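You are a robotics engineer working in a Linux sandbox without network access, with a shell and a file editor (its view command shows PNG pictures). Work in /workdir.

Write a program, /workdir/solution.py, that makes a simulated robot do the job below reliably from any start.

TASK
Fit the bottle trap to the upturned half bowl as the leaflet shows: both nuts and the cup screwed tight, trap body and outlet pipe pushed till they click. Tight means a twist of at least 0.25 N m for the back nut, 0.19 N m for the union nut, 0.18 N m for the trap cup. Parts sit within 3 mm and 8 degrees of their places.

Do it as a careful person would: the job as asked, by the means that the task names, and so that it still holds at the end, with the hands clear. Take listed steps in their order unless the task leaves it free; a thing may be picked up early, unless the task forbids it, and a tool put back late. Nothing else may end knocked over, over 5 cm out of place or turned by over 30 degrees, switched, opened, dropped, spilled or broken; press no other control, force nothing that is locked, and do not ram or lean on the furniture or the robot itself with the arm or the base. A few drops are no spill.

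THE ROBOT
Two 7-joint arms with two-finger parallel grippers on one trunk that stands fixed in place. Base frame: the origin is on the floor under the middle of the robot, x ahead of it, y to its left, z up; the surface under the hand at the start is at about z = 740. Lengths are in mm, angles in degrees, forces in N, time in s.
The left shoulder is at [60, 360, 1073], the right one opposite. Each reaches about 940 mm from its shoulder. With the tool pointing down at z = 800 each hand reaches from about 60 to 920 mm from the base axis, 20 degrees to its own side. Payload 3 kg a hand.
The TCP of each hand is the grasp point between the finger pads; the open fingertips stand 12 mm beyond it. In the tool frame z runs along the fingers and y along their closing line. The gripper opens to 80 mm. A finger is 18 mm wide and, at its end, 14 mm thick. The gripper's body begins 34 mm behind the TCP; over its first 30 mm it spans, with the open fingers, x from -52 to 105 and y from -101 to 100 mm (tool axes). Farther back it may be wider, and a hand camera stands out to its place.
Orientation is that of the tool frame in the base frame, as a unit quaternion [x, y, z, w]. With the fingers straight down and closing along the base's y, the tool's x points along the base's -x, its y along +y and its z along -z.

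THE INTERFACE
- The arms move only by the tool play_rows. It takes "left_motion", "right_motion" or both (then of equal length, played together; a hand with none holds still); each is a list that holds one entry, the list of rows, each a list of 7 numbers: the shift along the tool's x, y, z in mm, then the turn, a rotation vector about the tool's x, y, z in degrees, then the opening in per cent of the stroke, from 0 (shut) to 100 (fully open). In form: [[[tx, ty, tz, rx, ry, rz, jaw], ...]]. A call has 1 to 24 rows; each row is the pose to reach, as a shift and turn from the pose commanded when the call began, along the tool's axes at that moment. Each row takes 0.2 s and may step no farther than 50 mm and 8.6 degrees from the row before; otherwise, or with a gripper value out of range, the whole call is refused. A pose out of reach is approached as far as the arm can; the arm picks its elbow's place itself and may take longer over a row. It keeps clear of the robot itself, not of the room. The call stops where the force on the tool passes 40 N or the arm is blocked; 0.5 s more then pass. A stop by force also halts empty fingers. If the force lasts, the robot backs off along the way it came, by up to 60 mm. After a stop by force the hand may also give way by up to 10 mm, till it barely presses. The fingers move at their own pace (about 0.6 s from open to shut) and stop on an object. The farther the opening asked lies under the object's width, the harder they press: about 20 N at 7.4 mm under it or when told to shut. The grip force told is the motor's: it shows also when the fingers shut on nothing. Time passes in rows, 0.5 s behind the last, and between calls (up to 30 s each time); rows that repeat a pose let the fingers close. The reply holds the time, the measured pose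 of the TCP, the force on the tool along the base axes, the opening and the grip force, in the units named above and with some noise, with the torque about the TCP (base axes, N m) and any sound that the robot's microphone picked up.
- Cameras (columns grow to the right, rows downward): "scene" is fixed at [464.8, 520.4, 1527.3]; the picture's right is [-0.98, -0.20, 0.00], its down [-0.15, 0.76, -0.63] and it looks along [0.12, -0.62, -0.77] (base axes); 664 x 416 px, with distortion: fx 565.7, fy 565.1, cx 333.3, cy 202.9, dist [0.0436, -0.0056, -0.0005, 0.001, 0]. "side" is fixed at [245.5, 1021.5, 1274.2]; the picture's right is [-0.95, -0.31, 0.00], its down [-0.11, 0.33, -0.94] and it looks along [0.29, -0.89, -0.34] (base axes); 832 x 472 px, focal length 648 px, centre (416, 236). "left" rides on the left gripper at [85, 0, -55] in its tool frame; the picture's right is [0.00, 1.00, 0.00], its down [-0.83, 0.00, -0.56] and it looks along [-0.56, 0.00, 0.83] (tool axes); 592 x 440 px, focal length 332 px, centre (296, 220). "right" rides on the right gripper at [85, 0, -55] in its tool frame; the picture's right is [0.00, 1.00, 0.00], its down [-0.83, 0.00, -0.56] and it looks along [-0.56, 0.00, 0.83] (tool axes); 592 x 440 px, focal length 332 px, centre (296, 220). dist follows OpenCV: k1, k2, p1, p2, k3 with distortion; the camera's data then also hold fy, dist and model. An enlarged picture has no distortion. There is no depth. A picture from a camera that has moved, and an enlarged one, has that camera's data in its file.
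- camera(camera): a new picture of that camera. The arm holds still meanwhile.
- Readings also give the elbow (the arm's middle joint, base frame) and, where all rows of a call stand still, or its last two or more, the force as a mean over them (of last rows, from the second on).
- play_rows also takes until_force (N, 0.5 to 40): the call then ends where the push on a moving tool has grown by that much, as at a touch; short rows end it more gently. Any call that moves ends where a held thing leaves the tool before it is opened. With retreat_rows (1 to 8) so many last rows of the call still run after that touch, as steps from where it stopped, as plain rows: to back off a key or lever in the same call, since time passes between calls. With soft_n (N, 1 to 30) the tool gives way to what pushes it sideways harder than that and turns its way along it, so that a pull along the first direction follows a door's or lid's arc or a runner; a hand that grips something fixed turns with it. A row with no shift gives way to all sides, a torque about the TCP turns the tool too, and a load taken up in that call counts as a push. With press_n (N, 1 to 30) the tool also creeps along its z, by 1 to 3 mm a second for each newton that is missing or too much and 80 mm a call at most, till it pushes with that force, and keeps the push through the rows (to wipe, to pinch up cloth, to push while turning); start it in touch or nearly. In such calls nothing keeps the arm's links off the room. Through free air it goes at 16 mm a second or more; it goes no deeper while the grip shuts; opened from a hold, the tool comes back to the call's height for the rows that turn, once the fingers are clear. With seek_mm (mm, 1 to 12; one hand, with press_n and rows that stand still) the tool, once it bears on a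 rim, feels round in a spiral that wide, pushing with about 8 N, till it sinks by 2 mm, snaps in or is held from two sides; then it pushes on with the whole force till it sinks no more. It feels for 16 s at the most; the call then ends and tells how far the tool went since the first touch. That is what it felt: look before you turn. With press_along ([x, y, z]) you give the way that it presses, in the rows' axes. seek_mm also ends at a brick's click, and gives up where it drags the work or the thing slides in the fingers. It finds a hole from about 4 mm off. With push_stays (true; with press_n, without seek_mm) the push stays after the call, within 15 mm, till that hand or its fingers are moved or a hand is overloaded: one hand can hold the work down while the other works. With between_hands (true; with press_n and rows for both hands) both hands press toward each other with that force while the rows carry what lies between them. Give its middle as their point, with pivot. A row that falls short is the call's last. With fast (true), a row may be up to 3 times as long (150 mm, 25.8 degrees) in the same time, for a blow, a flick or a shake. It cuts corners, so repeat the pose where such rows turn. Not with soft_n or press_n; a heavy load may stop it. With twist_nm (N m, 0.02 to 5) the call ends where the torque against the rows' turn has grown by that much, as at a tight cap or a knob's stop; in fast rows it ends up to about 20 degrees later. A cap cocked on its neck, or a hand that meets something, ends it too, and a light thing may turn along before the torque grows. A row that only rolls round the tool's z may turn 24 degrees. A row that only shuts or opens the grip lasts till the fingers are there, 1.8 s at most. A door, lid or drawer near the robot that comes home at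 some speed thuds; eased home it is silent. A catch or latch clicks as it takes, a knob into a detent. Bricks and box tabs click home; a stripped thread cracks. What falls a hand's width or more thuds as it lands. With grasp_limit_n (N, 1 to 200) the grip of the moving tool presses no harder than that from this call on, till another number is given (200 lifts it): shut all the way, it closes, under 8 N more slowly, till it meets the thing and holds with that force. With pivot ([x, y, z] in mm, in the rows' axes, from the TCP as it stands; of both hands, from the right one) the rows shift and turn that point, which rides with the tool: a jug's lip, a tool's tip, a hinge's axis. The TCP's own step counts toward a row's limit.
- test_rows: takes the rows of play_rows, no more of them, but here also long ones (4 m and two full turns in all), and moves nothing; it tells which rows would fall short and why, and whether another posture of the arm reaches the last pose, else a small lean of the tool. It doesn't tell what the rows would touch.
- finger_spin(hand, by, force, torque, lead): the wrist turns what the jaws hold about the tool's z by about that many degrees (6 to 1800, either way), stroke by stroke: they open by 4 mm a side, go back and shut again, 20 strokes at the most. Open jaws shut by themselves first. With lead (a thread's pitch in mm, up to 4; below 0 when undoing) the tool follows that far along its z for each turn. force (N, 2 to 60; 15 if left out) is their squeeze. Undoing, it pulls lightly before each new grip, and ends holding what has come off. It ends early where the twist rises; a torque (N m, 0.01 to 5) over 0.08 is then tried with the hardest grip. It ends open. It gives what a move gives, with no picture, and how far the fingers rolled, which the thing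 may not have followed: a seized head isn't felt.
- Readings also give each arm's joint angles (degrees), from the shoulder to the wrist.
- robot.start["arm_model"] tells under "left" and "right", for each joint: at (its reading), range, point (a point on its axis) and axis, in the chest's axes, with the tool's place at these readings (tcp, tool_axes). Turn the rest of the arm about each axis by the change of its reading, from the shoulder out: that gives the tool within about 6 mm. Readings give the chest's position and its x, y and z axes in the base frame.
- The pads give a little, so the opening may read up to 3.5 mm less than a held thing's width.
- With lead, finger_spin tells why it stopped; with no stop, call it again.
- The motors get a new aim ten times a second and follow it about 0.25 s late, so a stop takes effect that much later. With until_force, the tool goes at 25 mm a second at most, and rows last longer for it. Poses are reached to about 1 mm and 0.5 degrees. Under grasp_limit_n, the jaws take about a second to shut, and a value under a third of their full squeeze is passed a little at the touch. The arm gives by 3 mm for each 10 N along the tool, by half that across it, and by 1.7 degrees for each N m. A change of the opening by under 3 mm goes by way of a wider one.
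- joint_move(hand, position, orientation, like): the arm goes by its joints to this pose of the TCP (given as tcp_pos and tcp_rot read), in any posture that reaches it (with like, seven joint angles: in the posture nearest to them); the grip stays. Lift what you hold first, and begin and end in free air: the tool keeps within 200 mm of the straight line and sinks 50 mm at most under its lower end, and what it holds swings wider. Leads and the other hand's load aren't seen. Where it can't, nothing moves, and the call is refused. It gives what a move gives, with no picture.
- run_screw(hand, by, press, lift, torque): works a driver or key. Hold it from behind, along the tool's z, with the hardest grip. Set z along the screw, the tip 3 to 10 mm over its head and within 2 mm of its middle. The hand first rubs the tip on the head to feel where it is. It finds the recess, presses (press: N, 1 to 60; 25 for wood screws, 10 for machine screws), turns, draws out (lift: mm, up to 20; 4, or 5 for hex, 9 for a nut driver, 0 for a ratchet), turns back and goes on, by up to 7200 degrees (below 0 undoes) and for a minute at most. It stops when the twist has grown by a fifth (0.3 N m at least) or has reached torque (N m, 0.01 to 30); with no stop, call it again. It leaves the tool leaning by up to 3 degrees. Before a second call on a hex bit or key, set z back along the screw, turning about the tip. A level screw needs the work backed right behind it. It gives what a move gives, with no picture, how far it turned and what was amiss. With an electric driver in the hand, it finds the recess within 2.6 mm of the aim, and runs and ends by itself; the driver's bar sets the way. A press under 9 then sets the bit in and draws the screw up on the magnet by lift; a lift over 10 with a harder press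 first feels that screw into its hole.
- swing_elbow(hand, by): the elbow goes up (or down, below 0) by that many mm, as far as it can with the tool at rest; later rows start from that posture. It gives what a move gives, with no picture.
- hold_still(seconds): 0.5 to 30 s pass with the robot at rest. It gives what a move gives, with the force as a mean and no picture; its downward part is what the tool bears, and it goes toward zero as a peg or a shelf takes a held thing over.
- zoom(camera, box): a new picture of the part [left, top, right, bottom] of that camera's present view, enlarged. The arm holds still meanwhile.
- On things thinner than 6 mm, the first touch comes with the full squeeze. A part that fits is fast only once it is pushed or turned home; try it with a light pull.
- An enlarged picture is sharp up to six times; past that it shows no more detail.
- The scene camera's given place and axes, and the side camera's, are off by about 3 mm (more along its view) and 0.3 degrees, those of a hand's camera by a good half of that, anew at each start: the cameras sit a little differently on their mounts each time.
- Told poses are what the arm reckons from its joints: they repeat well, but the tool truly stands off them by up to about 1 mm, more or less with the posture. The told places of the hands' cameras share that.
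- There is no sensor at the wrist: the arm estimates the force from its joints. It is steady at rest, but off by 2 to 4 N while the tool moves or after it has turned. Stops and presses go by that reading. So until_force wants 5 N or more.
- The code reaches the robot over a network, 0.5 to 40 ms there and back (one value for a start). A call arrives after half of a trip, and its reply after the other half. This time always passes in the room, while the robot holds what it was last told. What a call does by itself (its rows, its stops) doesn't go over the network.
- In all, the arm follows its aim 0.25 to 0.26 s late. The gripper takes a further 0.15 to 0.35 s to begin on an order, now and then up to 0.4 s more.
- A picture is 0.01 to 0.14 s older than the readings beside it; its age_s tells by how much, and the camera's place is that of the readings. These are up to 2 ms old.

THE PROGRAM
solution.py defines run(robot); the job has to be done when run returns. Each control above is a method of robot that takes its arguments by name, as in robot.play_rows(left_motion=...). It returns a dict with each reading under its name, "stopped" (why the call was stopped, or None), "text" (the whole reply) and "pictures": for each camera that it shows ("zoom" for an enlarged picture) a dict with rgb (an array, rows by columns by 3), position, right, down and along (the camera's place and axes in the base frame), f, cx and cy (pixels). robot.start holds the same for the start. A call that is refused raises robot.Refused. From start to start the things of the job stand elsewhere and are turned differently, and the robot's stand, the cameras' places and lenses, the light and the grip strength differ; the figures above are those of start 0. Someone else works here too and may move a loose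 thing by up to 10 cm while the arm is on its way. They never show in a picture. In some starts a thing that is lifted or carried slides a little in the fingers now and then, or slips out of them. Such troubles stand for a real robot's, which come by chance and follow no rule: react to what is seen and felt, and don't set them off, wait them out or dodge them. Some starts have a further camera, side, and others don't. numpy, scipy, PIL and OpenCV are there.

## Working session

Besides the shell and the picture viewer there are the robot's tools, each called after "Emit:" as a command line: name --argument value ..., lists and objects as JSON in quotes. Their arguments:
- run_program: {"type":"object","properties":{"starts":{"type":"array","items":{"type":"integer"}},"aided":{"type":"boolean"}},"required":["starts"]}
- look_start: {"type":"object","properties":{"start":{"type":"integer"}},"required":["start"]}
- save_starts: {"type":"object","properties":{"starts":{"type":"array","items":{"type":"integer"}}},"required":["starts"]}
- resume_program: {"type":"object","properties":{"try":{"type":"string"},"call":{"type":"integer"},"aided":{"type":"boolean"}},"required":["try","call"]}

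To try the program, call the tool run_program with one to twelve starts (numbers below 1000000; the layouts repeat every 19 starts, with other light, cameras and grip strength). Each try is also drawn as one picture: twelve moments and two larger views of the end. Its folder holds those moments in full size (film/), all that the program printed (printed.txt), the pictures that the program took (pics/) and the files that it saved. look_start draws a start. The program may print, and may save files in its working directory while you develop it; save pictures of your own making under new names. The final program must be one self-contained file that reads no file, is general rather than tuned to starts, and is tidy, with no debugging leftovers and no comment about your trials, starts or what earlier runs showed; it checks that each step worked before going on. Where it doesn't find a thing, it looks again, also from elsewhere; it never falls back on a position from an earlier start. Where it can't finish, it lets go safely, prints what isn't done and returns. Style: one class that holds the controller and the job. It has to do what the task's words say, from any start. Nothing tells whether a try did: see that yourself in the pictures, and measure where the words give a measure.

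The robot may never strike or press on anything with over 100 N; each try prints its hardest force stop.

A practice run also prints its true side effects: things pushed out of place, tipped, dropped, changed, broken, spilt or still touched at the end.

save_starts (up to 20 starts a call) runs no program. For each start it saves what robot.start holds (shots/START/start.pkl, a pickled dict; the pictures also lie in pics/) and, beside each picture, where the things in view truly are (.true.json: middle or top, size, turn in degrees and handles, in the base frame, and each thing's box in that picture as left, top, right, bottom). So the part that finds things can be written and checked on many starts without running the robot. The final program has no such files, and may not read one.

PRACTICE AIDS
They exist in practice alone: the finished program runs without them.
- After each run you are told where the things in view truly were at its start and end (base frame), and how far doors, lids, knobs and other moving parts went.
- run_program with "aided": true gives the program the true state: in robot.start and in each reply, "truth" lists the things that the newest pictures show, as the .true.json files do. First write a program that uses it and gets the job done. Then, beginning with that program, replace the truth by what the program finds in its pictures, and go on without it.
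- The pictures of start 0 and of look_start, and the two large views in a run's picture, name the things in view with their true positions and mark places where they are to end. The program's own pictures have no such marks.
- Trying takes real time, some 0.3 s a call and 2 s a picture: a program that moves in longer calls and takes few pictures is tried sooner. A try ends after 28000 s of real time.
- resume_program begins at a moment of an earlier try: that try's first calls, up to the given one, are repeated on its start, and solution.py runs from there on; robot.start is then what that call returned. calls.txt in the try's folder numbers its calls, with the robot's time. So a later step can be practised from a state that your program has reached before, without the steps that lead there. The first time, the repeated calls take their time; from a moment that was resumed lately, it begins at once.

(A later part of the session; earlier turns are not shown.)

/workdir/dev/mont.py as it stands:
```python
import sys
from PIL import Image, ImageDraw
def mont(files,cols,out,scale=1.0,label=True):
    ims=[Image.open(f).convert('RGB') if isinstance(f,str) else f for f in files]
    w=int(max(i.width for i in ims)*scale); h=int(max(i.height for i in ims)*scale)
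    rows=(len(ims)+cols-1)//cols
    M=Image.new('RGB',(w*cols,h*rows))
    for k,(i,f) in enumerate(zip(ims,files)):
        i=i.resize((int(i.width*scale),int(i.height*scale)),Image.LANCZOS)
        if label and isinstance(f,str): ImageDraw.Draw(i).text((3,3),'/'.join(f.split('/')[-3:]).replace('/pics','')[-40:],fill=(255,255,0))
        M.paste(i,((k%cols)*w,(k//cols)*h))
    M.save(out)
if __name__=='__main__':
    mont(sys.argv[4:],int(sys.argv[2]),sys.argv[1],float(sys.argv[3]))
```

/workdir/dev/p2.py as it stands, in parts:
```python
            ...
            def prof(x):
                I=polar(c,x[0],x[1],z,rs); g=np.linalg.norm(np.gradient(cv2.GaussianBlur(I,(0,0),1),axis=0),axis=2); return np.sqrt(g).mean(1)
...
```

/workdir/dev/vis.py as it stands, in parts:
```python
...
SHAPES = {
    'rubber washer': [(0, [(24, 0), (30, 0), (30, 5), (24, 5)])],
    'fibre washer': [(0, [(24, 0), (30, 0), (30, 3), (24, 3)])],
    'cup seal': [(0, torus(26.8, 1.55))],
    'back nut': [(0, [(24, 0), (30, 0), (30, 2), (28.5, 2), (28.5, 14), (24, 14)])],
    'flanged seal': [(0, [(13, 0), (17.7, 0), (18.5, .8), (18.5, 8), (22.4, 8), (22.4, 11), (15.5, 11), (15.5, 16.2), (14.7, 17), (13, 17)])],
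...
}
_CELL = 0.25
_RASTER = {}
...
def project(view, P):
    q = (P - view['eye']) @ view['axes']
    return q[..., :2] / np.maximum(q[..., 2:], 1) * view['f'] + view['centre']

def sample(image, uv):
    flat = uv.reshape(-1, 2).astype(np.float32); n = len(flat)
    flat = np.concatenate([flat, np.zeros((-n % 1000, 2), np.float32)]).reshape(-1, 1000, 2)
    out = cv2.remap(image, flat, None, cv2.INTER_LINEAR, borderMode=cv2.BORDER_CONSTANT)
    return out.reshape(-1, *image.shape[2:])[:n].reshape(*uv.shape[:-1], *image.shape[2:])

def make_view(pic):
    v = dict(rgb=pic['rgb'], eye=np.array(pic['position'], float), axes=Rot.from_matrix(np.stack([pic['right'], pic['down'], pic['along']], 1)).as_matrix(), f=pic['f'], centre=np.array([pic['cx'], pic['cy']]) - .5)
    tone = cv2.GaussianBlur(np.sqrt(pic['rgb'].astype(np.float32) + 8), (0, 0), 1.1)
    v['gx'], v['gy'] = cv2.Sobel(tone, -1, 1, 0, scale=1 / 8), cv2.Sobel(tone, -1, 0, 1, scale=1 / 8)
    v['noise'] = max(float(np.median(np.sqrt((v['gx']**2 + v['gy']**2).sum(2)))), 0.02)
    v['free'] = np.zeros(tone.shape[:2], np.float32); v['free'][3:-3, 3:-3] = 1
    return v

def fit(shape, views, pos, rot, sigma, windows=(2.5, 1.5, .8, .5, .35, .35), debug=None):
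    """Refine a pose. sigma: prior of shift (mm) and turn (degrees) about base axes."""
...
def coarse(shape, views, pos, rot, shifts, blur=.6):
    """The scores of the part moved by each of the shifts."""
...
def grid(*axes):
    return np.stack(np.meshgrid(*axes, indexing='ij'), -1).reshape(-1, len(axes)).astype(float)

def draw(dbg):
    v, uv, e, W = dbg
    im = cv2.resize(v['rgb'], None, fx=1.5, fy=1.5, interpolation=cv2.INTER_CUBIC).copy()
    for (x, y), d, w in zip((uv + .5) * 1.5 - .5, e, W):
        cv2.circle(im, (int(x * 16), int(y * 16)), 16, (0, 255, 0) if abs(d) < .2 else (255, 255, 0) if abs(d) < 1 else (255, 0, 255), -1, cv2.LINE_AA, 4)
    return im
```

```bash
cd /workdir; cat > dev/p5.py <<'E'
import pickle,sys,time; sys.path.insert(0,'dev')
from vis import *
from mont import mont
from PIL import Image
np.set_printoptions(suppress=True,precision=2,linewidth=200)
out,T=pickle.load(open('runs/008_start0/prof.pkl','rb'))
a=np.radians(34.2); M=np.array([[0,1,0],[-np.cos(a),0,-np.sin(a)],[-np.sin(a),0,np.cos(a)]]).T
def cv(pic,p):
    v=make_view(pic); v['eye']=p+v['axes']@(M.T@[85,0,-55]+[-1.28,-.73,.74]); v['axes']=v['axes']@Rot.from_rotvec([.07,.05,-.02],degrees=True).as_matrix(); return v
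SHAPES['trap cup']=[(0,[(25.5, 0), (29.3, 0), (29.3, 12), (28.7, 12), (28.7, 44.5), (26.5, 47), (0, 47), (0, 44), (25.5, 44)])]
exec(open('dev/shapes_try.py').read())
ims=[];ov=[]
for n in sys.argv[1:]:
    t=T[n]; V=[cv(pic,p) for tag,pic,(p,R) in out if tag==n]
    pos=np.r_[t['centre'][:2],t['foot_top_z'][0]]; rot=np.eye(3)
    if 'body' in n: rot=Rot.from_euler('z',t['yaw'],degrees=True).as_matrix(); pos-=rot[:,0]*24
    d=[]; r=fit(SHAPES[n],V,pos,rot,[3,3,.3,0,0,3*('body' in n)],windows=(1.5,1,.8,.5,.35,.35),debug=d)
    print(n,r['pos']-pos,r['score'],Rot.from_matrix(r['rot']).as_rotvec(degrees=True))
    ov+=[Image.fromarray(draw(x)).rotate(180) for x in d]
    for x0,outl in SHAPES[n]:
        c=r['pos']+r['rot'][:,0]*x0
        rs=np.arange(8,32,.1); zs=np.arange(-2,t['size'][2]+3,.1)
        H=np.zeros((len(zs),len(rs),3))
        for v in V:
            az=np.arctan2(*(v['eye']-c)[1::-1])
            for ch,angs in ((0,np.radians(np.arange(-80,81,8))),(1,np.radians(np.arange(120,241,6)))):
                for an in az+angs:
                    e=np.array([np.cos(an),np.sin(an),0])
                    X=c+rs[None,:,None]*e+zs[:,None,None]*np.array([0,0,1])
                    uv=project(v,X); tt=project(v,X+.1*np.array([-e[1],e[0],0]))-uv; tt/=np.linalg.norm(tt,axis=2,keepdims=True)
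                    gx,gy=sample(v['gx'],uv),sample(v['gy'],uv)
                    g=np.linalg.norm(-gx*tt[...,1:]+gy*tt[...,:1],axis=2); o=np.linalg.norm(gx*tt[...,:1]+gy*tt[...,1:],axis=2)
                    g=np.maximum(g-2*o,0); H[...,ch]+=g/(g+4*v['noise'])
        from scipy.ndimage import maximum_filter
        for ch in (0,1):
            h=H[...,ch]/len(V)/21; pk=np.argwhere((h==maximum_filter(h,7))&(h>.2))
            print('  x0',x0,'front' if ch==0 else 'back',[(round(rs[j].item(),1),round(zs[i].item(),1),round(h[i,j].item(),2)) for i,j in pk[np.argsort(-h[tuple(pk.T)])][:14]])
mont(ov,3,'dev/v.png',0.75)
E
echo > dev/shapes_try.py; python3 dev/p5.py 'back nut' 'flanged seal' 'union nut' 'trap cup'; python3 dev/p5.py 'trap body'
```

```text
back nut [-0.14  0.34  0.11] 0.7256874580814766 [-0.  0. -0.]
  x0 0 front [(23.9, 13.9, 0.87), (30.0, 3.2, 0.76), (28.4, 14.1, 0.71), (30.0, 4.2, 0.65), (29.3, 3.3, 0.57), (30.0, 0.6, 0.49), (30.2, -0.5, 0.44), (29.8, 6.0, 0.43), (28.5, 1.1, 0.41), (29.6, -1.6, 0.37), (23.3, 8.4, 0.37), (24.1, 9.2, 0.33), (23.4, 7.2, 0.33), (29.7, 7.4, 0.33)]
  x0 0 back [(23.9, 13.8, 0.86), (28.5, 14.1, 0.82), (23.6, 3.3, 0.52), (21.2, 16.3, 0.52), (23.2, 4.4, 0.47), (26.1, 0.9, 0.45), (24.3, 3.4, 0.43), (29.5, 9.1, 0.42), (24.0, 0.6, 0.42), (26.7, -1.9, 0.37), (26.0, 2.0, 0.36), (30.2, 5.7, 0.34), (22.2, 4.5, 0.33), (20.6, 6.5, 0.32)]
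flanged seal [ 0.37 -0.07  0.08] 0.8039083557946065 [-0. -0.  0.]
  x0 0 front [(13.0, 16.7, 0.88), (22.5, 11.0, 0.79), (22.4, 9.2, 0.69), (15.5, 16.1, 0.67), (14.4, 18.6, 0.52), (14.6, 17.0, 0.49), (13.3, 13.6, 0.48), (12.9, 13.3, 0.48), (15.3, 19.4, 0.45), (13.1, 8.1, 0.42), (15.4, 10.7, 0.41), (14.6, 9.9, 0.41), (18.9, 1.5, 0.41), (15.3, 17.9, 0.39)]
  x0 0 back [(13.0, 16.6, 0.85), (22.4, 11.2, 0.79), (14.8, 14.9, 0.62), (10.8, 19.1, 0.57), (14.6, 17.2, 0.54), (13.0, 0.1, 0.53), (13.0, 18.8, 0.51), (12.1, 9.5, 0.48), (14.0, 10.0, 0.47), (12.7, 11.2, 0.46), (14.2, 7.5, 0.46), (16.7, 13.4, 0.46), (11.8, 12.1, 0.45), (13.6, 11.1, 0.45)]
union nut [ 0.28 -0.18  0.03] 0.8484848484842505 [-0. -0.  0.]
  x0 0 front [(19.5, 21.0, 0.91), (28.2, 21.5, 0.76), (28.1, 0.1, 0.62), (27.7, -1.3, 0.44), (29.5, 23.0, 0.38), (29.1, 2.9, 0.35), (28.2, 17.3, 0.33), (28.4, 18.7, 0.31), (27.6, 17.7, 0.28), (15.2, 16.8, 0.25), (10.9, 12.8, 0.24), (12.0, 5.3, 0.23), (14.3, 15.9, 0.23), (9.2, 11.2, 0.23)]
  x0 0 back [(19.3, 21.1, 0.87), (28.0, 21.2, 0.78), (19.9, 17.5, 0.71), (24.2, 0.6, 0.54), (22.3, 15.5, 0.44), (24.0, 14.3, 0.42), (26.2, -1.3, 0.35), (21.3, 3.8, 0.27), (20.4, 3.8, 0.26), (13.8, 22.3, 0.26), (26.7, 12.2, 0.26), (14.4, 21.8, 0.26), (19.5, 4.5, 0.26), (20.0, 4.1, 0.26)]
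trap cup [ 0.24 -0.05  0.43] 0.40472288438587256 [ 0.  0. -0.]
  x0 0 front [(27.7, 43.6, 0.62), (28.5, 39.9, 0.62), (29.2, -0.1, 0.6), (29.5, 13.7, 0.4), (29.7, 15.2, 0.39), (30.5, 16.0, 0.37), (30.4, 2.6, 0.35), (28.7, 37.3, 0.32), (31.1, 3.5, 0.31), (30.8, 3.9, 0.31), (28.4, 13.9, 0.31), (30.4, 18.7, 0.3), (28.7, 35.7, 0.3), (30.4, 19.1, 0.3)]
  x0 0 back [(27.1, 43.8, 0.8), (18.9, 49.4, 0.3), (26.4, 47.2, 0.26), (31.3, 41.6, 0.23), (28.1, 40.3, 0.22), (28.5, 38.7, 0.22), (28.3, 39.6, 0.21), (26.1, 48.8, 0.21), (28.7, 37.8, 0.21), (28.8, 37.3, 0.21), (25.8, 49.7, 0.21), (23.2, 48.5, 0.21), (29.2, 35.8, 0.2), (21.5, 49.6, 0.2)]
trap body [ 0.08  0.38 -0.51] 0.4186852262710335 [ -0.     0.   -85.07]
  x0 0 front [(21.9, 75.2, 0.85), (25.0, 75.1, 0.59), (24.8, 76.9, 0.51), (28.5, 25.7, 0.5), (24.2, 0.7, 0.49), (28.5, 63.1, 0.48), (24.2, 75.8, 0.47), (25.1, 76.1, 0.45), (25.0, 62.4, 0.44), (25.1, 73.0, 0.44), (28.6, 62.4, 0.44), (25.2, 68.0, 0.43), (25.1, 70.4, 0.43), (25.4, 62.9, 0.43)]
  x0 0 back [(21.9, 75.0, 0.82), (24.5, 75.6, 0.81), (22.6, 76.7, 0.59), (21.2, 77.3, 0.59), (25.5, 73.4, 0.59), (27.1, 73.1, 0.52), (18.7, 77.9, 0.51), (20.8, 40.6, 0.51), (20.5, 41.1, 0.5), (22.1, 60.8, 0.49), (21.7, 39.7, 0.43), (22.2, 39.1, 0.42), (17.7, 76.8, 0.38), (17.3, 44.6, 0.37)]
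  x0 57 front [(16.2, 72.8, 0.82), (17.3, 73.7, 0.75), (19.2, 73.2, 0.69), (19.3, 74.8, 0.56), (17.3, 72.1, 0.48), (20.6, 75.6, 0.37), (14.3, 29.9, 0.34), (19.3, 58.4, 0.33), (15.8, 69.4, 0.32), (13.2, 70.6, 0.3), (18.5, 36.6, 0.29), (11.0, 26.0, 0.29), (12.8, 28.2, 0.29), (11.1, 26.6, 0.28)]
  x0 57 back [(16.5, 72.5, 0.82), (19.2, 73.4, 0.6), (20.2, 70.4, 0.54), (15.9, 74.7, 0.42), (11.2, 75.3, 0.4), (17.6, 74.7, 0.38), (22.9, 69.2, 0.38), (22.3, 69.6, 0.37), (17.7, 73.6, 0.36), (23.8, 68.6, 0.35), (13.3, 75.9, 0.32), (25.2, 68.0, 0.31), (14.3, 75.4, 0.31), (12.4, 76.4, 0.31)]
```

View /workdir/dev/v.png

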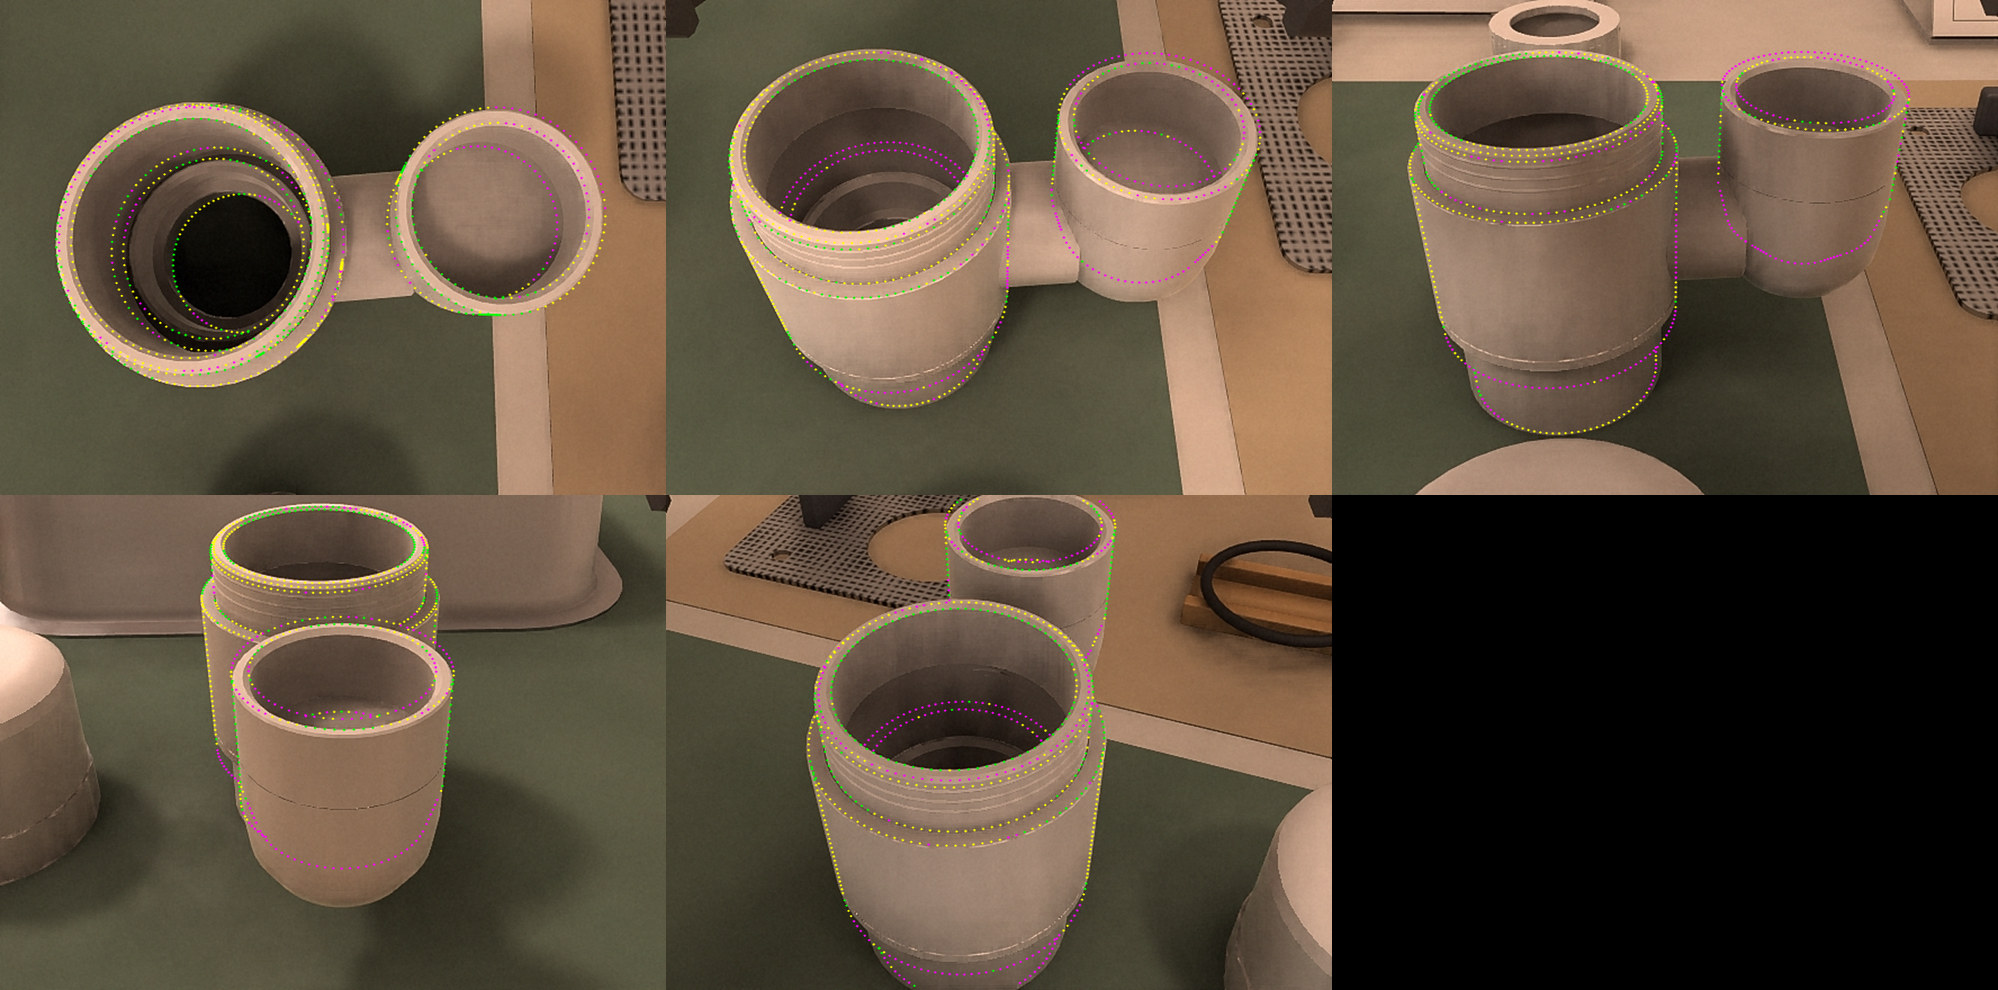

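```bash
cd /workdir; cat > dev/shapes_try.py <<'E'
SHAPES['back nut']=[(0,[(23.9,0),(30,0),(30,3),(28.4,3),(28.4,14),(23.9,14)])]
SHAPES['flanged seal']=[(0, [(13, 0), (17.7, 0), (18.5, .8), (18.5, 9), (22.4, 9), (22.4, 11), (15.5, 11), (15.5, 16), (14.6, 16.9), (13, 16.9)])]
SHAPES['union nut']=[(0, [(24, 0), (28.1, 0), (28.1, 21.2), (19.5, 21.2), (19.5, 17.8), (24, 17.8)])]
SHAPES['trap cup']=[(0,[(25.7, 0), (29.2, 0), (29.2, 14), (28.5, 14), (28.5, 40.3), (27.3, 44), (0, 47), (0, 43), (25.7, 40)])]
SHAPES['trap body']=[(0, [(19.4, 0), (24, 0), (24, 24), (28.5, 24), (28.5, 62), (25.3, 62), (25.3, 73.7), (24.4, 74.6), (21.9, 74.6), (21.9, 60), (24,60),(24,30),(19.4, 24)]),
                  (57, [(0, 24), (10, 26), (16, 32), (18.7, 38), (19.3, 57), (19.3, 73), (17.2,73),(16.3, 72.1), (16.3, 55), (0, 55)])]
E
python3 dev/p5.py  'trap body' 'trap cup'
```

```text
trap body [ 0.24  0.28 -0.1 ] 0.6879140291474494 [ -0.    -0.   -85.21]
  x0 0 front [(21.9, 74.7, 0.85), (25.0, 74.6, 0.62), (24.9, 76.6, 0.51), (28.5, 25.0, 0.49), (24.3, 0.2, 0.49), (24.1, 75.3, 0.48), (28.7, 62.8, 0.48), (28.5, 61.9, 0.46), (25.2, 72.5, 0.45), (25.2, 67.5, 0.44), (25.2, 70.0, 0.43), (25.0, 61.9, 0.43), (28.7, 27.3, 0.42), (25.0, 73.2, 0.42)]
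  x0 0 back [(21.9, 74.5, 0.83), (24.4, 75.2, 0.79), (22.7, 76.2, 0.63), (21.2, 76.8, 0.61), (25.6, 73.0, 0.6), (26.7, 73.0, 0.54), (18.1, 77.8, 0.51), (20.9, 40.0, 0.51), (27.8, 72.1, 0.51), (22.1, 60.3, 0.49), (19.4, 77.1, 0.48), (22.0, 38.9, 0.42), (22.3, 38.3, 0.42), (18.3, 76.2, 0.39)]
  x0 57 front [(16.3, 72.4, 0.82), (17.3, 73.3, 0.74), (19.1, 72.7, 0.67), (19.4, 74.2, 0.56), (17.4, 71.7, 0.48), (14.4, 29.6, 0.33), (19.3, 58.0, 0.3), (15.9, 69.0, 0.3), (18.3, 36.0, 0.29), (11.5, 26.8, 0.29), (11.1, 26.3, 0.29), (15.8, 31.8, 0.29), (12.7, 27.8, 0.28), (22.1, 76.8, 0.28)]
  x0 57 back [(16.4, 72.1, 0.81), (19.1, 73.0, 0.59), (20.2, 70.0, 0.55), (15.7, 74.5, 0.42), (20.7, 71.6, 0.41), (11.1, 74.9, 0.38), (17.5, 74.3, 0.38), (22.6, 68.9, 0.38), (15.3, 75.7, 0.38), (21.5, 69.5, 0.37), (22.0, 69.3, 0.36), (17.6, 73.2, 0.36), (23.7, 68.3, 0.35), (13.2, 75.5, 0.31)]
trap cup [ 0.06 -0.14  0.14] 0.7598803847080257 [ 0. -0.  0.]
  x0 0 front [(27.6, 43.9, 0.65), (28.4, 40.2, 0.65), (29.2, 0.3, 0.61), (29.5, 14.0, 0.41), (29.5, 14.5, 0.39), (29.5, 15.7, 0.39), (29.6, 15.1, 0.38), (30.3, 16.0, 0.37), (31.2, 3.8, 0.34), (28.6, 37.7, 0.34), (30.9, 2.5, 0.33), (28.6, 38.2, 0.33), (28.6, 36.7, 0.33), (28.4, 14.3, 0.32)]
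  x0 0 back [(27.2, 44.2, 0.78), (22.9, 47.2, 0.48), (18.6, 49.6, 0.3), (26.5, 47.5, 0.25), (26.5, 47.9, 0.25), (30.9, 42.2, 0.23), (26.8, 46.7, 0.23), (26.1, 49.2, 0.22), (28.7, 38.6, 0.22), (28.4, 39.9, 0.22), (26.0, 49.9, 0.22), (29.3, 36.1, 0.21), (23.1, 49.0, 0.2)]
```

View /workdir/dev/v.png

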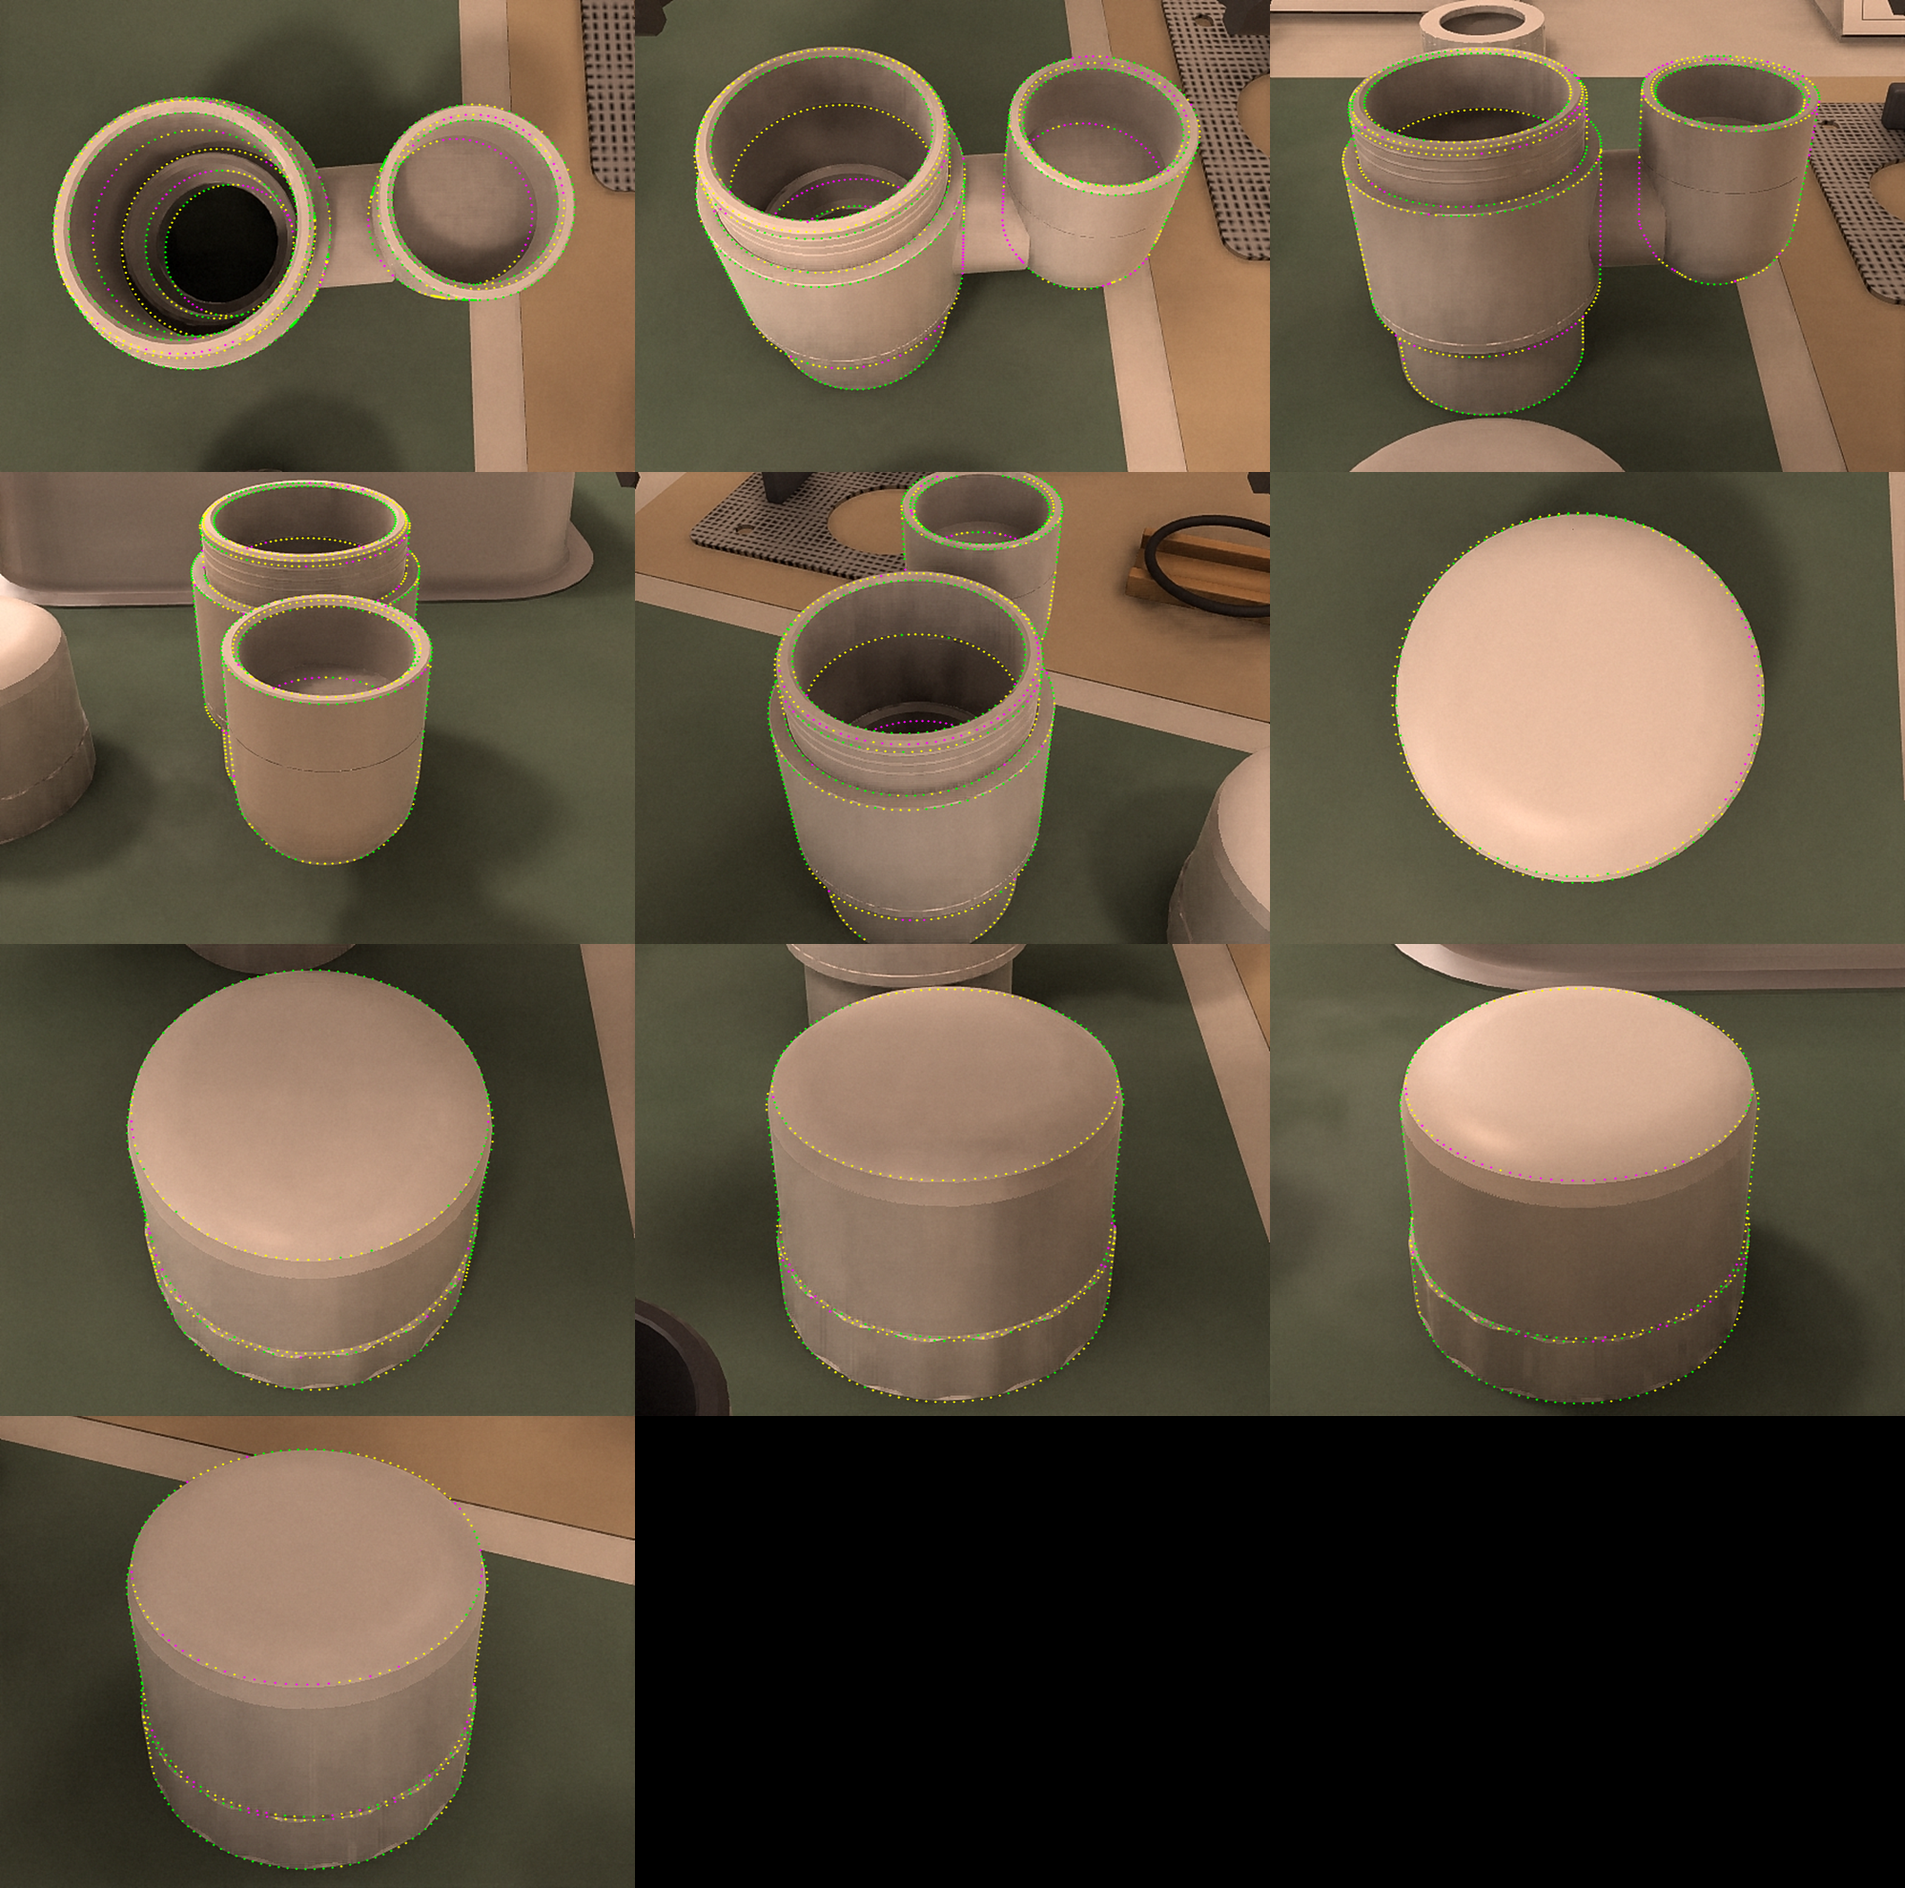

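```bash
cd /workdir; python3 - <<'E'
s=open('dev/vis.py').read()
s=s.replace("_CELL = 0.25","""SHAPES['back nut']=[(0,[(23.9,0),(30,0),(30,3),(28.4,3),(28.4,14),(23.9,14)])]
SHAPES['flanged seal']=[(0, [(13, 0), (17.7, 0), (18.5, .8), (18.5, 9), (22.4, 9), (22.4, 11), (15.5, 11), (15.5, 16), (14.6, 16.9), (13, 16.9)])]
SHAPES['union nut']=[(0, [(24, 0), (28.1, 0), (28.1, 21.2), (19.5, 21.2), (19.5, 17.8), (24, 17.8)])]
SHAPES['trap cup']=[(0,[(25.7, 0), (29.2, 0), (29.2, 14), (28.4, 14), (28.4, 40.2), (27.3, 44), (0, 47), (0, 43), (25.7, 40)])]
SHAPES['trap body']=[(0, [(19.4, 0), (24.2, 0), (24.2, 25), (28.5, 25), (28.5, 62.3), (25.1, 62.3), (25.1, 74.7), (21.9, 74.7), (21.9, 60.3), (24,60.3),(24,30),(19.4, 24)]),
                  (57, [(0, 24), (10, 26), (16, 32), (18.7, 38), (19.2, 57), (19.2, 73), (17.2,73),(16.35, 72.2), (16.35, 57), (0, 57)])]
_CELL = 0.25""")
open('dev/vis.py','w').write(s)
E
cat > dev/proto.py <<'E'
from scipy.optimize import least_squares
import pickle
from PIL import Image
np.set_printoptions(suppress=True,precision=2,linewidth=200)
DOWN = np.diag([-1.0, 1.0, -1.0]); UP=np.array([0,0,1.])
def turn(axis,a): return Rot.from_euler(axis,a,degrees=True).as_matrix()
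def tool(yaw,lean=0): return turn('z',yaw)@turn('y',lean)@DOWN
_a=np.radians(34.2); CAM=np.array([[0,1,0],[-np.cos(_a),0,-np.sin(_a)],[-np.sin(_a),0,np.cos(_a)]]).T
class P:
    def __init__(s,robot):
        s.r=robot; s.last=robot.start; s.jaw={h:robot.start[h+'_width']/.8 for h in('left','right')}
        s.jaw={h:min(100,j) for h,j in s.jaw.items()}
        s.mount={h:np.zeros(6) for h in s.jaw}; s.n=0
    def tcp(s,h): return np.array(s.last[h+'_tcp_pos'],float), Rot.from_quat(s.last[h+'_tcp_rot']).as_matrix()
    def rep(s,h,tag):
        r=s.last; p,R=s.tcp(h)
        extra=[l for l in r['text'].split('\n') if not l.startswith(('left_','right_','time','chest','left j','right j'))]
        print(f"  [{r['time']}] {tag}: {p} F {r[h+'_force']} T {r[h+'_wrist_torque']} w {r[h+'_width']} g {r[h+'_gripper_force']} stop {r['stopped']} {extra}")
    def play(s,h,poses,jaw=None,**kw):
        if jaw is not None: s.jaw[h]=jaw
        while poses:
            ch,poses=poses[:24],poses[24:]
            p0,R0=s.tcp(h)
            rows=[[float(x) for x in (*(R0.T@(a-p0)),*Rot.from_matrix(R0.T@b).as_rotvec(degrees=True),s.jaw[h])] for a,b in ch]
            s.last=s.r.play_rows(**{h+'_motion':[rows]},**kw)
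            if s.last['stopped']: break
        return s.last
    def move(s,h,p=None,R=None,jaw=None,step=42,astep=7,hold=0,**kw):
        p0,R0=s.tcp(h); p=p0 if p is None else np.array(p,float); R=R0 if R is None else R
        rv=Rot.from_matrix(R0.T@R).as_rotvec(degrees=True)
        n=max(1,int(np.ceil(max(np.linalg.norm(p-p0)/step,np.linalg.norm(rv)/astep))))
        return s.play(h,[(p0+(p-p0)*k/n, R0@Rot.from_rotvec(rv*k/n,degrees=True).as_matrix()) for k in range(1,n+1)]+[(p,R)]*hold,jaw,**kw)
    def exact(s,h,p,R):
        for k in range(4):
            s.move(h,p,R,hold=2); q,Q=s.tcp(h)
            if np.linalg.norm((q-p)[:2])<.2 and Rot.from_matrix(Q.T@R).magnitude()<.004: break
        s.rep(h,f'exact {k} err {q-p}')
    def grip(s,h,jaw,**kw):
        s.move(h,jaw=jaw,hold=1,**kw); s.move(h,hold=2); s.rep(h,'grip')
    def look(s,h,Pts,half):
        p,R=s.tcp(h); nom=dict(eye=p+R@[85,0,-55],axes=R@CAM,f=332.3,centre=np.array([296,220.]))
        Pts=np.atleast_2d(Pts); uv=project(nom,(Pts[:,None]+half*np.r_[np.eye(3)[:2],-np.eye(3)[:2]]).reshape(-1,3))
        lo,hi=uv.min(0),uv.max(0); k=np.clip(((hi-lo)/[592,440]).max()*1.1,1/6,1); sz=k*np.array([592,440]); lo=np.clip((lo+hi-sz)/2,0,[592,440]-sz)
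        pic=s.r.zoom(camera=h,box=[int(x) for x in (*lo,*(lo+sz))])['pictures']['zoom']
        v=make_view(pic); m=s.mount[h]; v['raw']=(p,v['axes'])
        v['eye']=p+v['axes']@(CAM.T@[85,0,-55]+m[:3]); v['axes']=v['axes']@Rot.from_rotvec(m[3:],degrees=True).as_matrix()
        w=s.last[h+'_width']/2
        for sg in(-1,1):
            for box in (((-10,10),(w-.5,w+15),(-9,13)),((-11.5,11.5),(w+7,w+27),(-30,-8))):
                c=grid(*box)*[1,sg,1]
                cv2.fillConvexPoly(v['free'],cv2.convexHull(np.clip(project(v,p+c@R.T),-5000,5000).astype(np.int32)),0)
        return v
    def locate(s,name,v,pos,rot,sigma,span=4,tag=''):
        sh=grid(np.arange(-span,span+.1,.5),np.arange(-span,span+.1,.5),[0]); sc=coarse(SHAPES[name],[v],pos,rot,sh)
        d=[]; r=fit(SHAPES[name],[v],pos+sh[sc.argmax()],rot,sigma,windows=(1.5,1,.8,.5,.35,.35),debug=d)
        s.n+=1; Image.fromarray(draw(d[0])).rotate(180).save(f'fit_{s.n:02d}_{name.replace(" ","_")}.jpg')
        print(f"  fit{s.n} {tag} {name}: {r['pos']} d {r['pos']-pos} axis {np.degrees(r['rot'][:2,2])} score {r['score']:.2f}")
        return r
    def calibrate(s,h,name,pos,top,yaws):
        obs=[]
        for yaw,dz in zip(yaws,(45,100,45,100)):
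            s.move(h,pos+UP*(top+dz),tool(yaw),hold=3)
            v=s.look(h,[pos,pos+UP*top],36); r=s.locate(name,v,pos,np.eye(3),[3,3,3,0,0,0],5)
            q=v['axes'].T@(r['pos']+UP*top-v['eye']); C=np.linalg.inv(r['info'][:3,:3])+np.eye(3)*.1**2
            obs.append((v['eye'],v['axes'],q,np.linalg.cholesky(np.linalg.inv(C)).T))
        def f(x): return np.r_[np.concatenate([L@(e+A@(x[:3]+Rot.from_rotvec(x[3:6],degrees=True).apply(q))-x[6:]) for e,A,q,L in obs]),x[:3]/2.5,x[3:6]/.2,(x[8]-pos[2]-top)/.6]
        r=least_squares(f,np.r_[np.zeros(6),pos+UP*top]); s.mount[h]=r.x[:6]; print('cal',h,list(r.x.round(3)),r.cost)
    def pick(s,h,name,pos,rot,yaw,tips,width,lean=0,force=None):
        top=max(z for r,z in SHAPES[name][0][1]); R=tool(yaw,lean)
        print('PICK',name)
        p,_=s.tcp(h); zs=max(p[2],s.safe); s.move(h,[p[0],p[1],zs]); s.move(h,[pos[0],pos[1],zs],R,jaw=min(100,(width+12)/.8))
        s.move(h,[pos[0],pos[1],max(pos[2]+top+50,850)],R,hold=3)
        r=s.locate(name,s.look(h,[pos,pos+UP*top],36 if 'body' not in name else 70),pos,rot,[3,3,.5,0,0,5*('body' in name)],tag='pre')
        g=r['pos']+UP*(tips+12)
        s.move(h,g+UP*(top-tips+5),R); s.exact(h,g+UP*(top-tips+3),R)
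        s.move(h,g,R,hold=2,until_force=7); s.rep(h,'down')
        s.grip(h,0,**({'grasp_limit_n':force} if force else {})); p,Q=s.tcp(h)
        s.held=(Q.T@(r['pos']-p),Q.T@r['rot']); print('  held',s.held[0])
        s.move(h,p+UP*20,step=10); s.move(h,[p[0],p[1],s.safe+tips+12]); s.rep(h,'lifted')
    def aim(s,h,name,tname,tpos,trot,mouth,R,off=0,ahead=40):
        # mouth: height of the target's top over its foot
        top=max(z for r,z in SHAPES[name][0][1]); T=tpos+trot[:,0]*off+UP*mouth
        p,_=s.tcp(h); goal=T+UP*20-R@s.held[0]; fw=-R[:,0]*[1,1,0]; fw/=np.linalg.norm(fw)
        s.move(h,[p[0],p[1],max(p[2],goal[2])]); s.move(h,goal+fw*ahead,R,hold=3)
        p,Q=s.tcp(h); pos,rot=p+Q@s.held[0],Q@s.held[1]
        r=s.locate(name,s.look(h,[pos,pos+UP*top],36 if 'body' not in name else 60),pos,rot,[3,3,3,3,3,3*('body' in name)],tag='hand')
        held=(Q.T@(r['pos']-p),Q.T@r['rot']); print('  held',held[0],held[0]-s.held[0])
        t=s.locate(tname,s.look(h,[T-UP*10,T],34 if 'body' not in tname else 60),tpos,trot,[3,3,2,0,0,3*('body' in tname)],tag='target')
        s.held=held; T=t['pos']+t['rot'][:,0]*off+UP*mouth
        g=T-R@held[0]
        s.move(h,g+UP*20,R); s.move(h,g+UP*3,R); s.exact(h,g+UP*2,R)
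        return g,t
    def away(s,h,width,dz=60):
        s.grip(h,min(100,(width+10)/.8)); p,R=s.tcp(h); s.move(h,p+UP*dz,step=20)
    def truth(s,*names):
        r=s.r.camera(camera='scene'); r=s.r.hold_still(seconds=.5)
        for t in r.get('truth',[]):
            if t['name'] in names: print('  TRUE',t['name'],t['centre'],t['foot_top_z'],t['yaw'],t['tilt'])
E
cat > dev/run1.py <<'E'
def run(robot):
    s=P(robot); T={t['name']:t for t in robot.start['truth']}; I=np.eye(3)
    foot=lambda n: np.r_[T[n]['centre'][:2],T[n]['foot_top_z'][0]]
    W=np.array([602,-73,810.]); s.safe=880
    s.move('left',[450,400,1100]); s.calibrate('right','waste',W,36,(-80,0,80,160)); s.move('right',R=tool(80)); s.move('right',[450,-400,1100],tool(0))
    s.calibrate('left','waste',W,36,(80,0,-80,-160)); s.move('left',R=tool(-80))
    h='left'
    for n,yaw,seat in (('rubber washer',-98,810),('fibre washer',-98,815)):
        s.pick(h,n,foot(n),I,yaw,-2.5,60)
        g,t=s.aim(h,n,'waste',W,I,36,tool(-90))
        s.move(h,g-UP*(846-seat-4),tool(-90),step=5,until_force=6); s.rep(h,'on'); s.away(h,60); s.truth(n,'upturned half bowl')
    n='back nut'; s.pick(h,n,foot(n),I,-90,3.5,57)
    g,t=s.aim(h,n,'waste',W,I,36,tool(-90))
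    s.move(h,g-UP*28,tool(-90),step=2,until_force=6); s.rep(h,'on'); s.truth(n,'upturned half bowl')
    for k in range(2):
        s.last=robot.finger_spin(hand=h,by=360,lead=2.3,force=15); s.rep(h,'spin'); s.truth(n,'upturned half bowl')
E
cat dev/vis.py dev/proto.py dev/run1.py > solution.py
```

```text
(no output)
```

Emit:
run_program --starts '[0]' --aided true

```text
start 0: the program ran to its end; ended at 195 s after 113 calls; force stops 0; side effects: none; picture: runs/009_start0/film.png
truly, at the start (base frame, mm): upturned half bowl middle [602.0, -73.0, 793.0], turned -88.0 degrees; rubber washer middle [631.0, 103.0, 751.0], turned -98.0 degrees; fibre washer middle [720.0, 91.0, 750.0], turned -98.0 degrees; flanged seal middle [521.0, 73.0, 748.0], turned -90.0 degrees; flanged tailpiece middle [801.0, -96.0, 771.0], turned 15.0 degrees; dip tube middle [421.0, -309.0, 774.0], turned -123.0 degrees; cup seal middle [809.0, 79.0, 751.0], turned -98.0 degrees; back nut middle [530.0, 151.0, 747.0], turned -100.0 degrees; union nut middle [806.0, -232.0, 751.0], turned -10.0 degrees; trap body middle [616.0, -279.0, 777.0], turned -85.0 degrees; trap cup middle [523.0, -264.0, 764.0], turned -5.0 degrees; outlet pipe middle [426.0, -233.0, 777.0], turned -80.0 degrees; sump seal middle [555.0, -405.0, 751.0], turned -90.0 degrees; flat screen middle [695.0, -405.0, 750.0], turned -90.0 degrees; seal rest middle [555.0, -405.0, 744.0], turned -90.0 degrees; blue filter cartridge middle [595.0, 262.0, 782.0], turned -90.0 degrees
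truly, at the end (base frame, mm): upturned half bowl middle [602.0, -72.0, 793.0], turned -88.0 degrees; rubber washer middle [602.0, -73.0, 812.0], turned -90.0 degrees; fibre washer middle [602.0, -72.0, 816.0], turned -90.0 degrees; flanged seal middle [521.0, 73.0, 748.0], turned -90.0 degrees; flanged tailpiece middle [801.0, -96.0, 771.0], turned 15.0 degrees; dip tube middle [421.0, -309.0, 774.0], turned -123.0 degrees; cup seal middle [808.0, 79.0, 751.0], turned -98.0 degrees; back nut middle [602.0, -72.0, 830.0], turned -101.0 degrees; union nut middle [806.0, -232.0, 751.0], turned -10.0 degrees; trap body middle [616.0, -279.0, 777.0], turned -85.0 degrees; trap cup middle [523.0, -264.0, 764.0], turned -5.0 degrees; outlet pipe middle [426.0, -233.0, 777.0], turned -80.0 degrees; washer rest middle [718.0, 91.0, 744.0], turned -98.0 degrees; fine filter middle [457.0, -405.0, 769.0], turned -90.0 degrees; blue filter cartridge middle [595.0, 262.0, 782.0], turned -90.0 degrees; sump seal middle [555.0, -405.0, 751.0], turned -90.0 degrees
0.3   0.4 ]: [601.2 -74.  857.7] F [0.6, 0.5, 0.0] T [-0.17, 0.1, -0.03] w 59.1 g 20.2 stop None []
  [99.0] on: [601.4 -73.9 828.2] F [-0.7, -0.3, 1.3] T [-0.05, -0.3, -0.06] w 59.1 g 19.8 stop None []
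  [101.4] grip: [601.4 -73.9 828.3] F [-1.0, -0.1, 1.1] T [-0.05, -0.38, -0.09] w 70.0 g 0.1 stop None []
  TRUE upturned half bowl [602.0, -73.0, 793.0] [740.0, 846.0] -88.0 0
  TRUE fibre washer [602.0, -73.0, 816.0] [815.0, 818.0] -90.0 0
PICK back nut
  fit15 pre back nut: [529.58 151.15 740.24] d [-0.42  0.15  0.24] axis [0. 0.] score 0.77
  [114.4] exact 3 err [-0.68 -0.75 -0.24]: [528.9 150.4 769. ] F [-0.6, -0.4, 1.4] T [0.07, -0.15, -0.03] w 68.9 g 0.0 stop None []
  [115.9] down: [529.9 152.  756.3] F [-0.2, -0.8, 0.1] T [0.09, 0.06, 0.04] w 68.9 g 0.0 stop None []
  [118.6] grip: [529.9 151.2 756.2] F [0.1, -0.6, -0.6] T [0.05, -0.02, 0.09] w 56.0 g 20.3 stop None []
  held [-0.1  -0.32 15.96]
  [120.7] lifted: [529.7 152.1 895. ] F [0.5, -1.0, -1.1] T [0.03, 0.07, 0.08] w 56.0 g 20.3 stop None []
  fit16 hand back nut: [ 602.25 -115.16  865.77] d [ 0.42 -1.56 -0.67] axis [0.43 1.2 ] score 0.68
  held [-1.66  0.1  16.63] [-1.56  0.42  0.67]
  fit17 target waste: [601.91 -73.83 809.81] d [-0.09 -0.83 -0.19] axis [-0. -0.] score 0.76
  [131.6] exact 3 err [ 0.49  0.47 -0.14]: [602.3 -71.7 864.3] F [-0.3, 0.1, -0.8] T [-0.06, -0.11, 0.14] w 56.0 g 20.5 stop None []
  [134.6] on: [602.  -72.6 843.3] F [0.1, -1.2, 1.2] T [0.28, 0.06, -0.09] w 56.0 g 19.7 stop stopped in row 12 (left hand): the force on the tool changed by as much as was asked; the commanded pose now lies on the row's line, as far along as the tool got ["stopped in row 12 (left hand): the force on the tool changed by as much as was asked; the commanded pose now lies on the row's line, as far along as the tool got"]
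  TRUE upturned half bowl [602.0, -73.0, 793.0] [740.0, 846.0] -88.0 0
  TRUE back nut [602.0, -73.0, 834.0] [827.0, 841.0] -101.0 0
  [163.9] spin: [602.1 -73.1 840.6] F [-0.3, -0.5, -0.2] T [0.08, 0.04, -0.05] w 71.1 g 0.0 stop None ['fingers rolled: 360.0', 'strokes: 4']
  TRUE upturned half bowl [602.0, -73.0, 793.0] [740.0, 846.0] -88.0 0
  TRUE back nut [602.0, -73.0, 832.0] [825.0, 839.0] -100.0 0
  [193.5] spin: [602.2 -72.3 838.7] F [-0.2, -0.8, -0.5] T [0.01, 0.11, -0.07] w 71.1 g 0.1 stop None ['fingers rolled: 360.0', 'strokes: 4']
  TRUE upturned half bowl [602.0, -72.0, 793.0] [740.0, 846.0] -88.0 0
  TRUE back nut [602.0, -72.0, 830.0] [823.0, 837.0] -101.0 0
```

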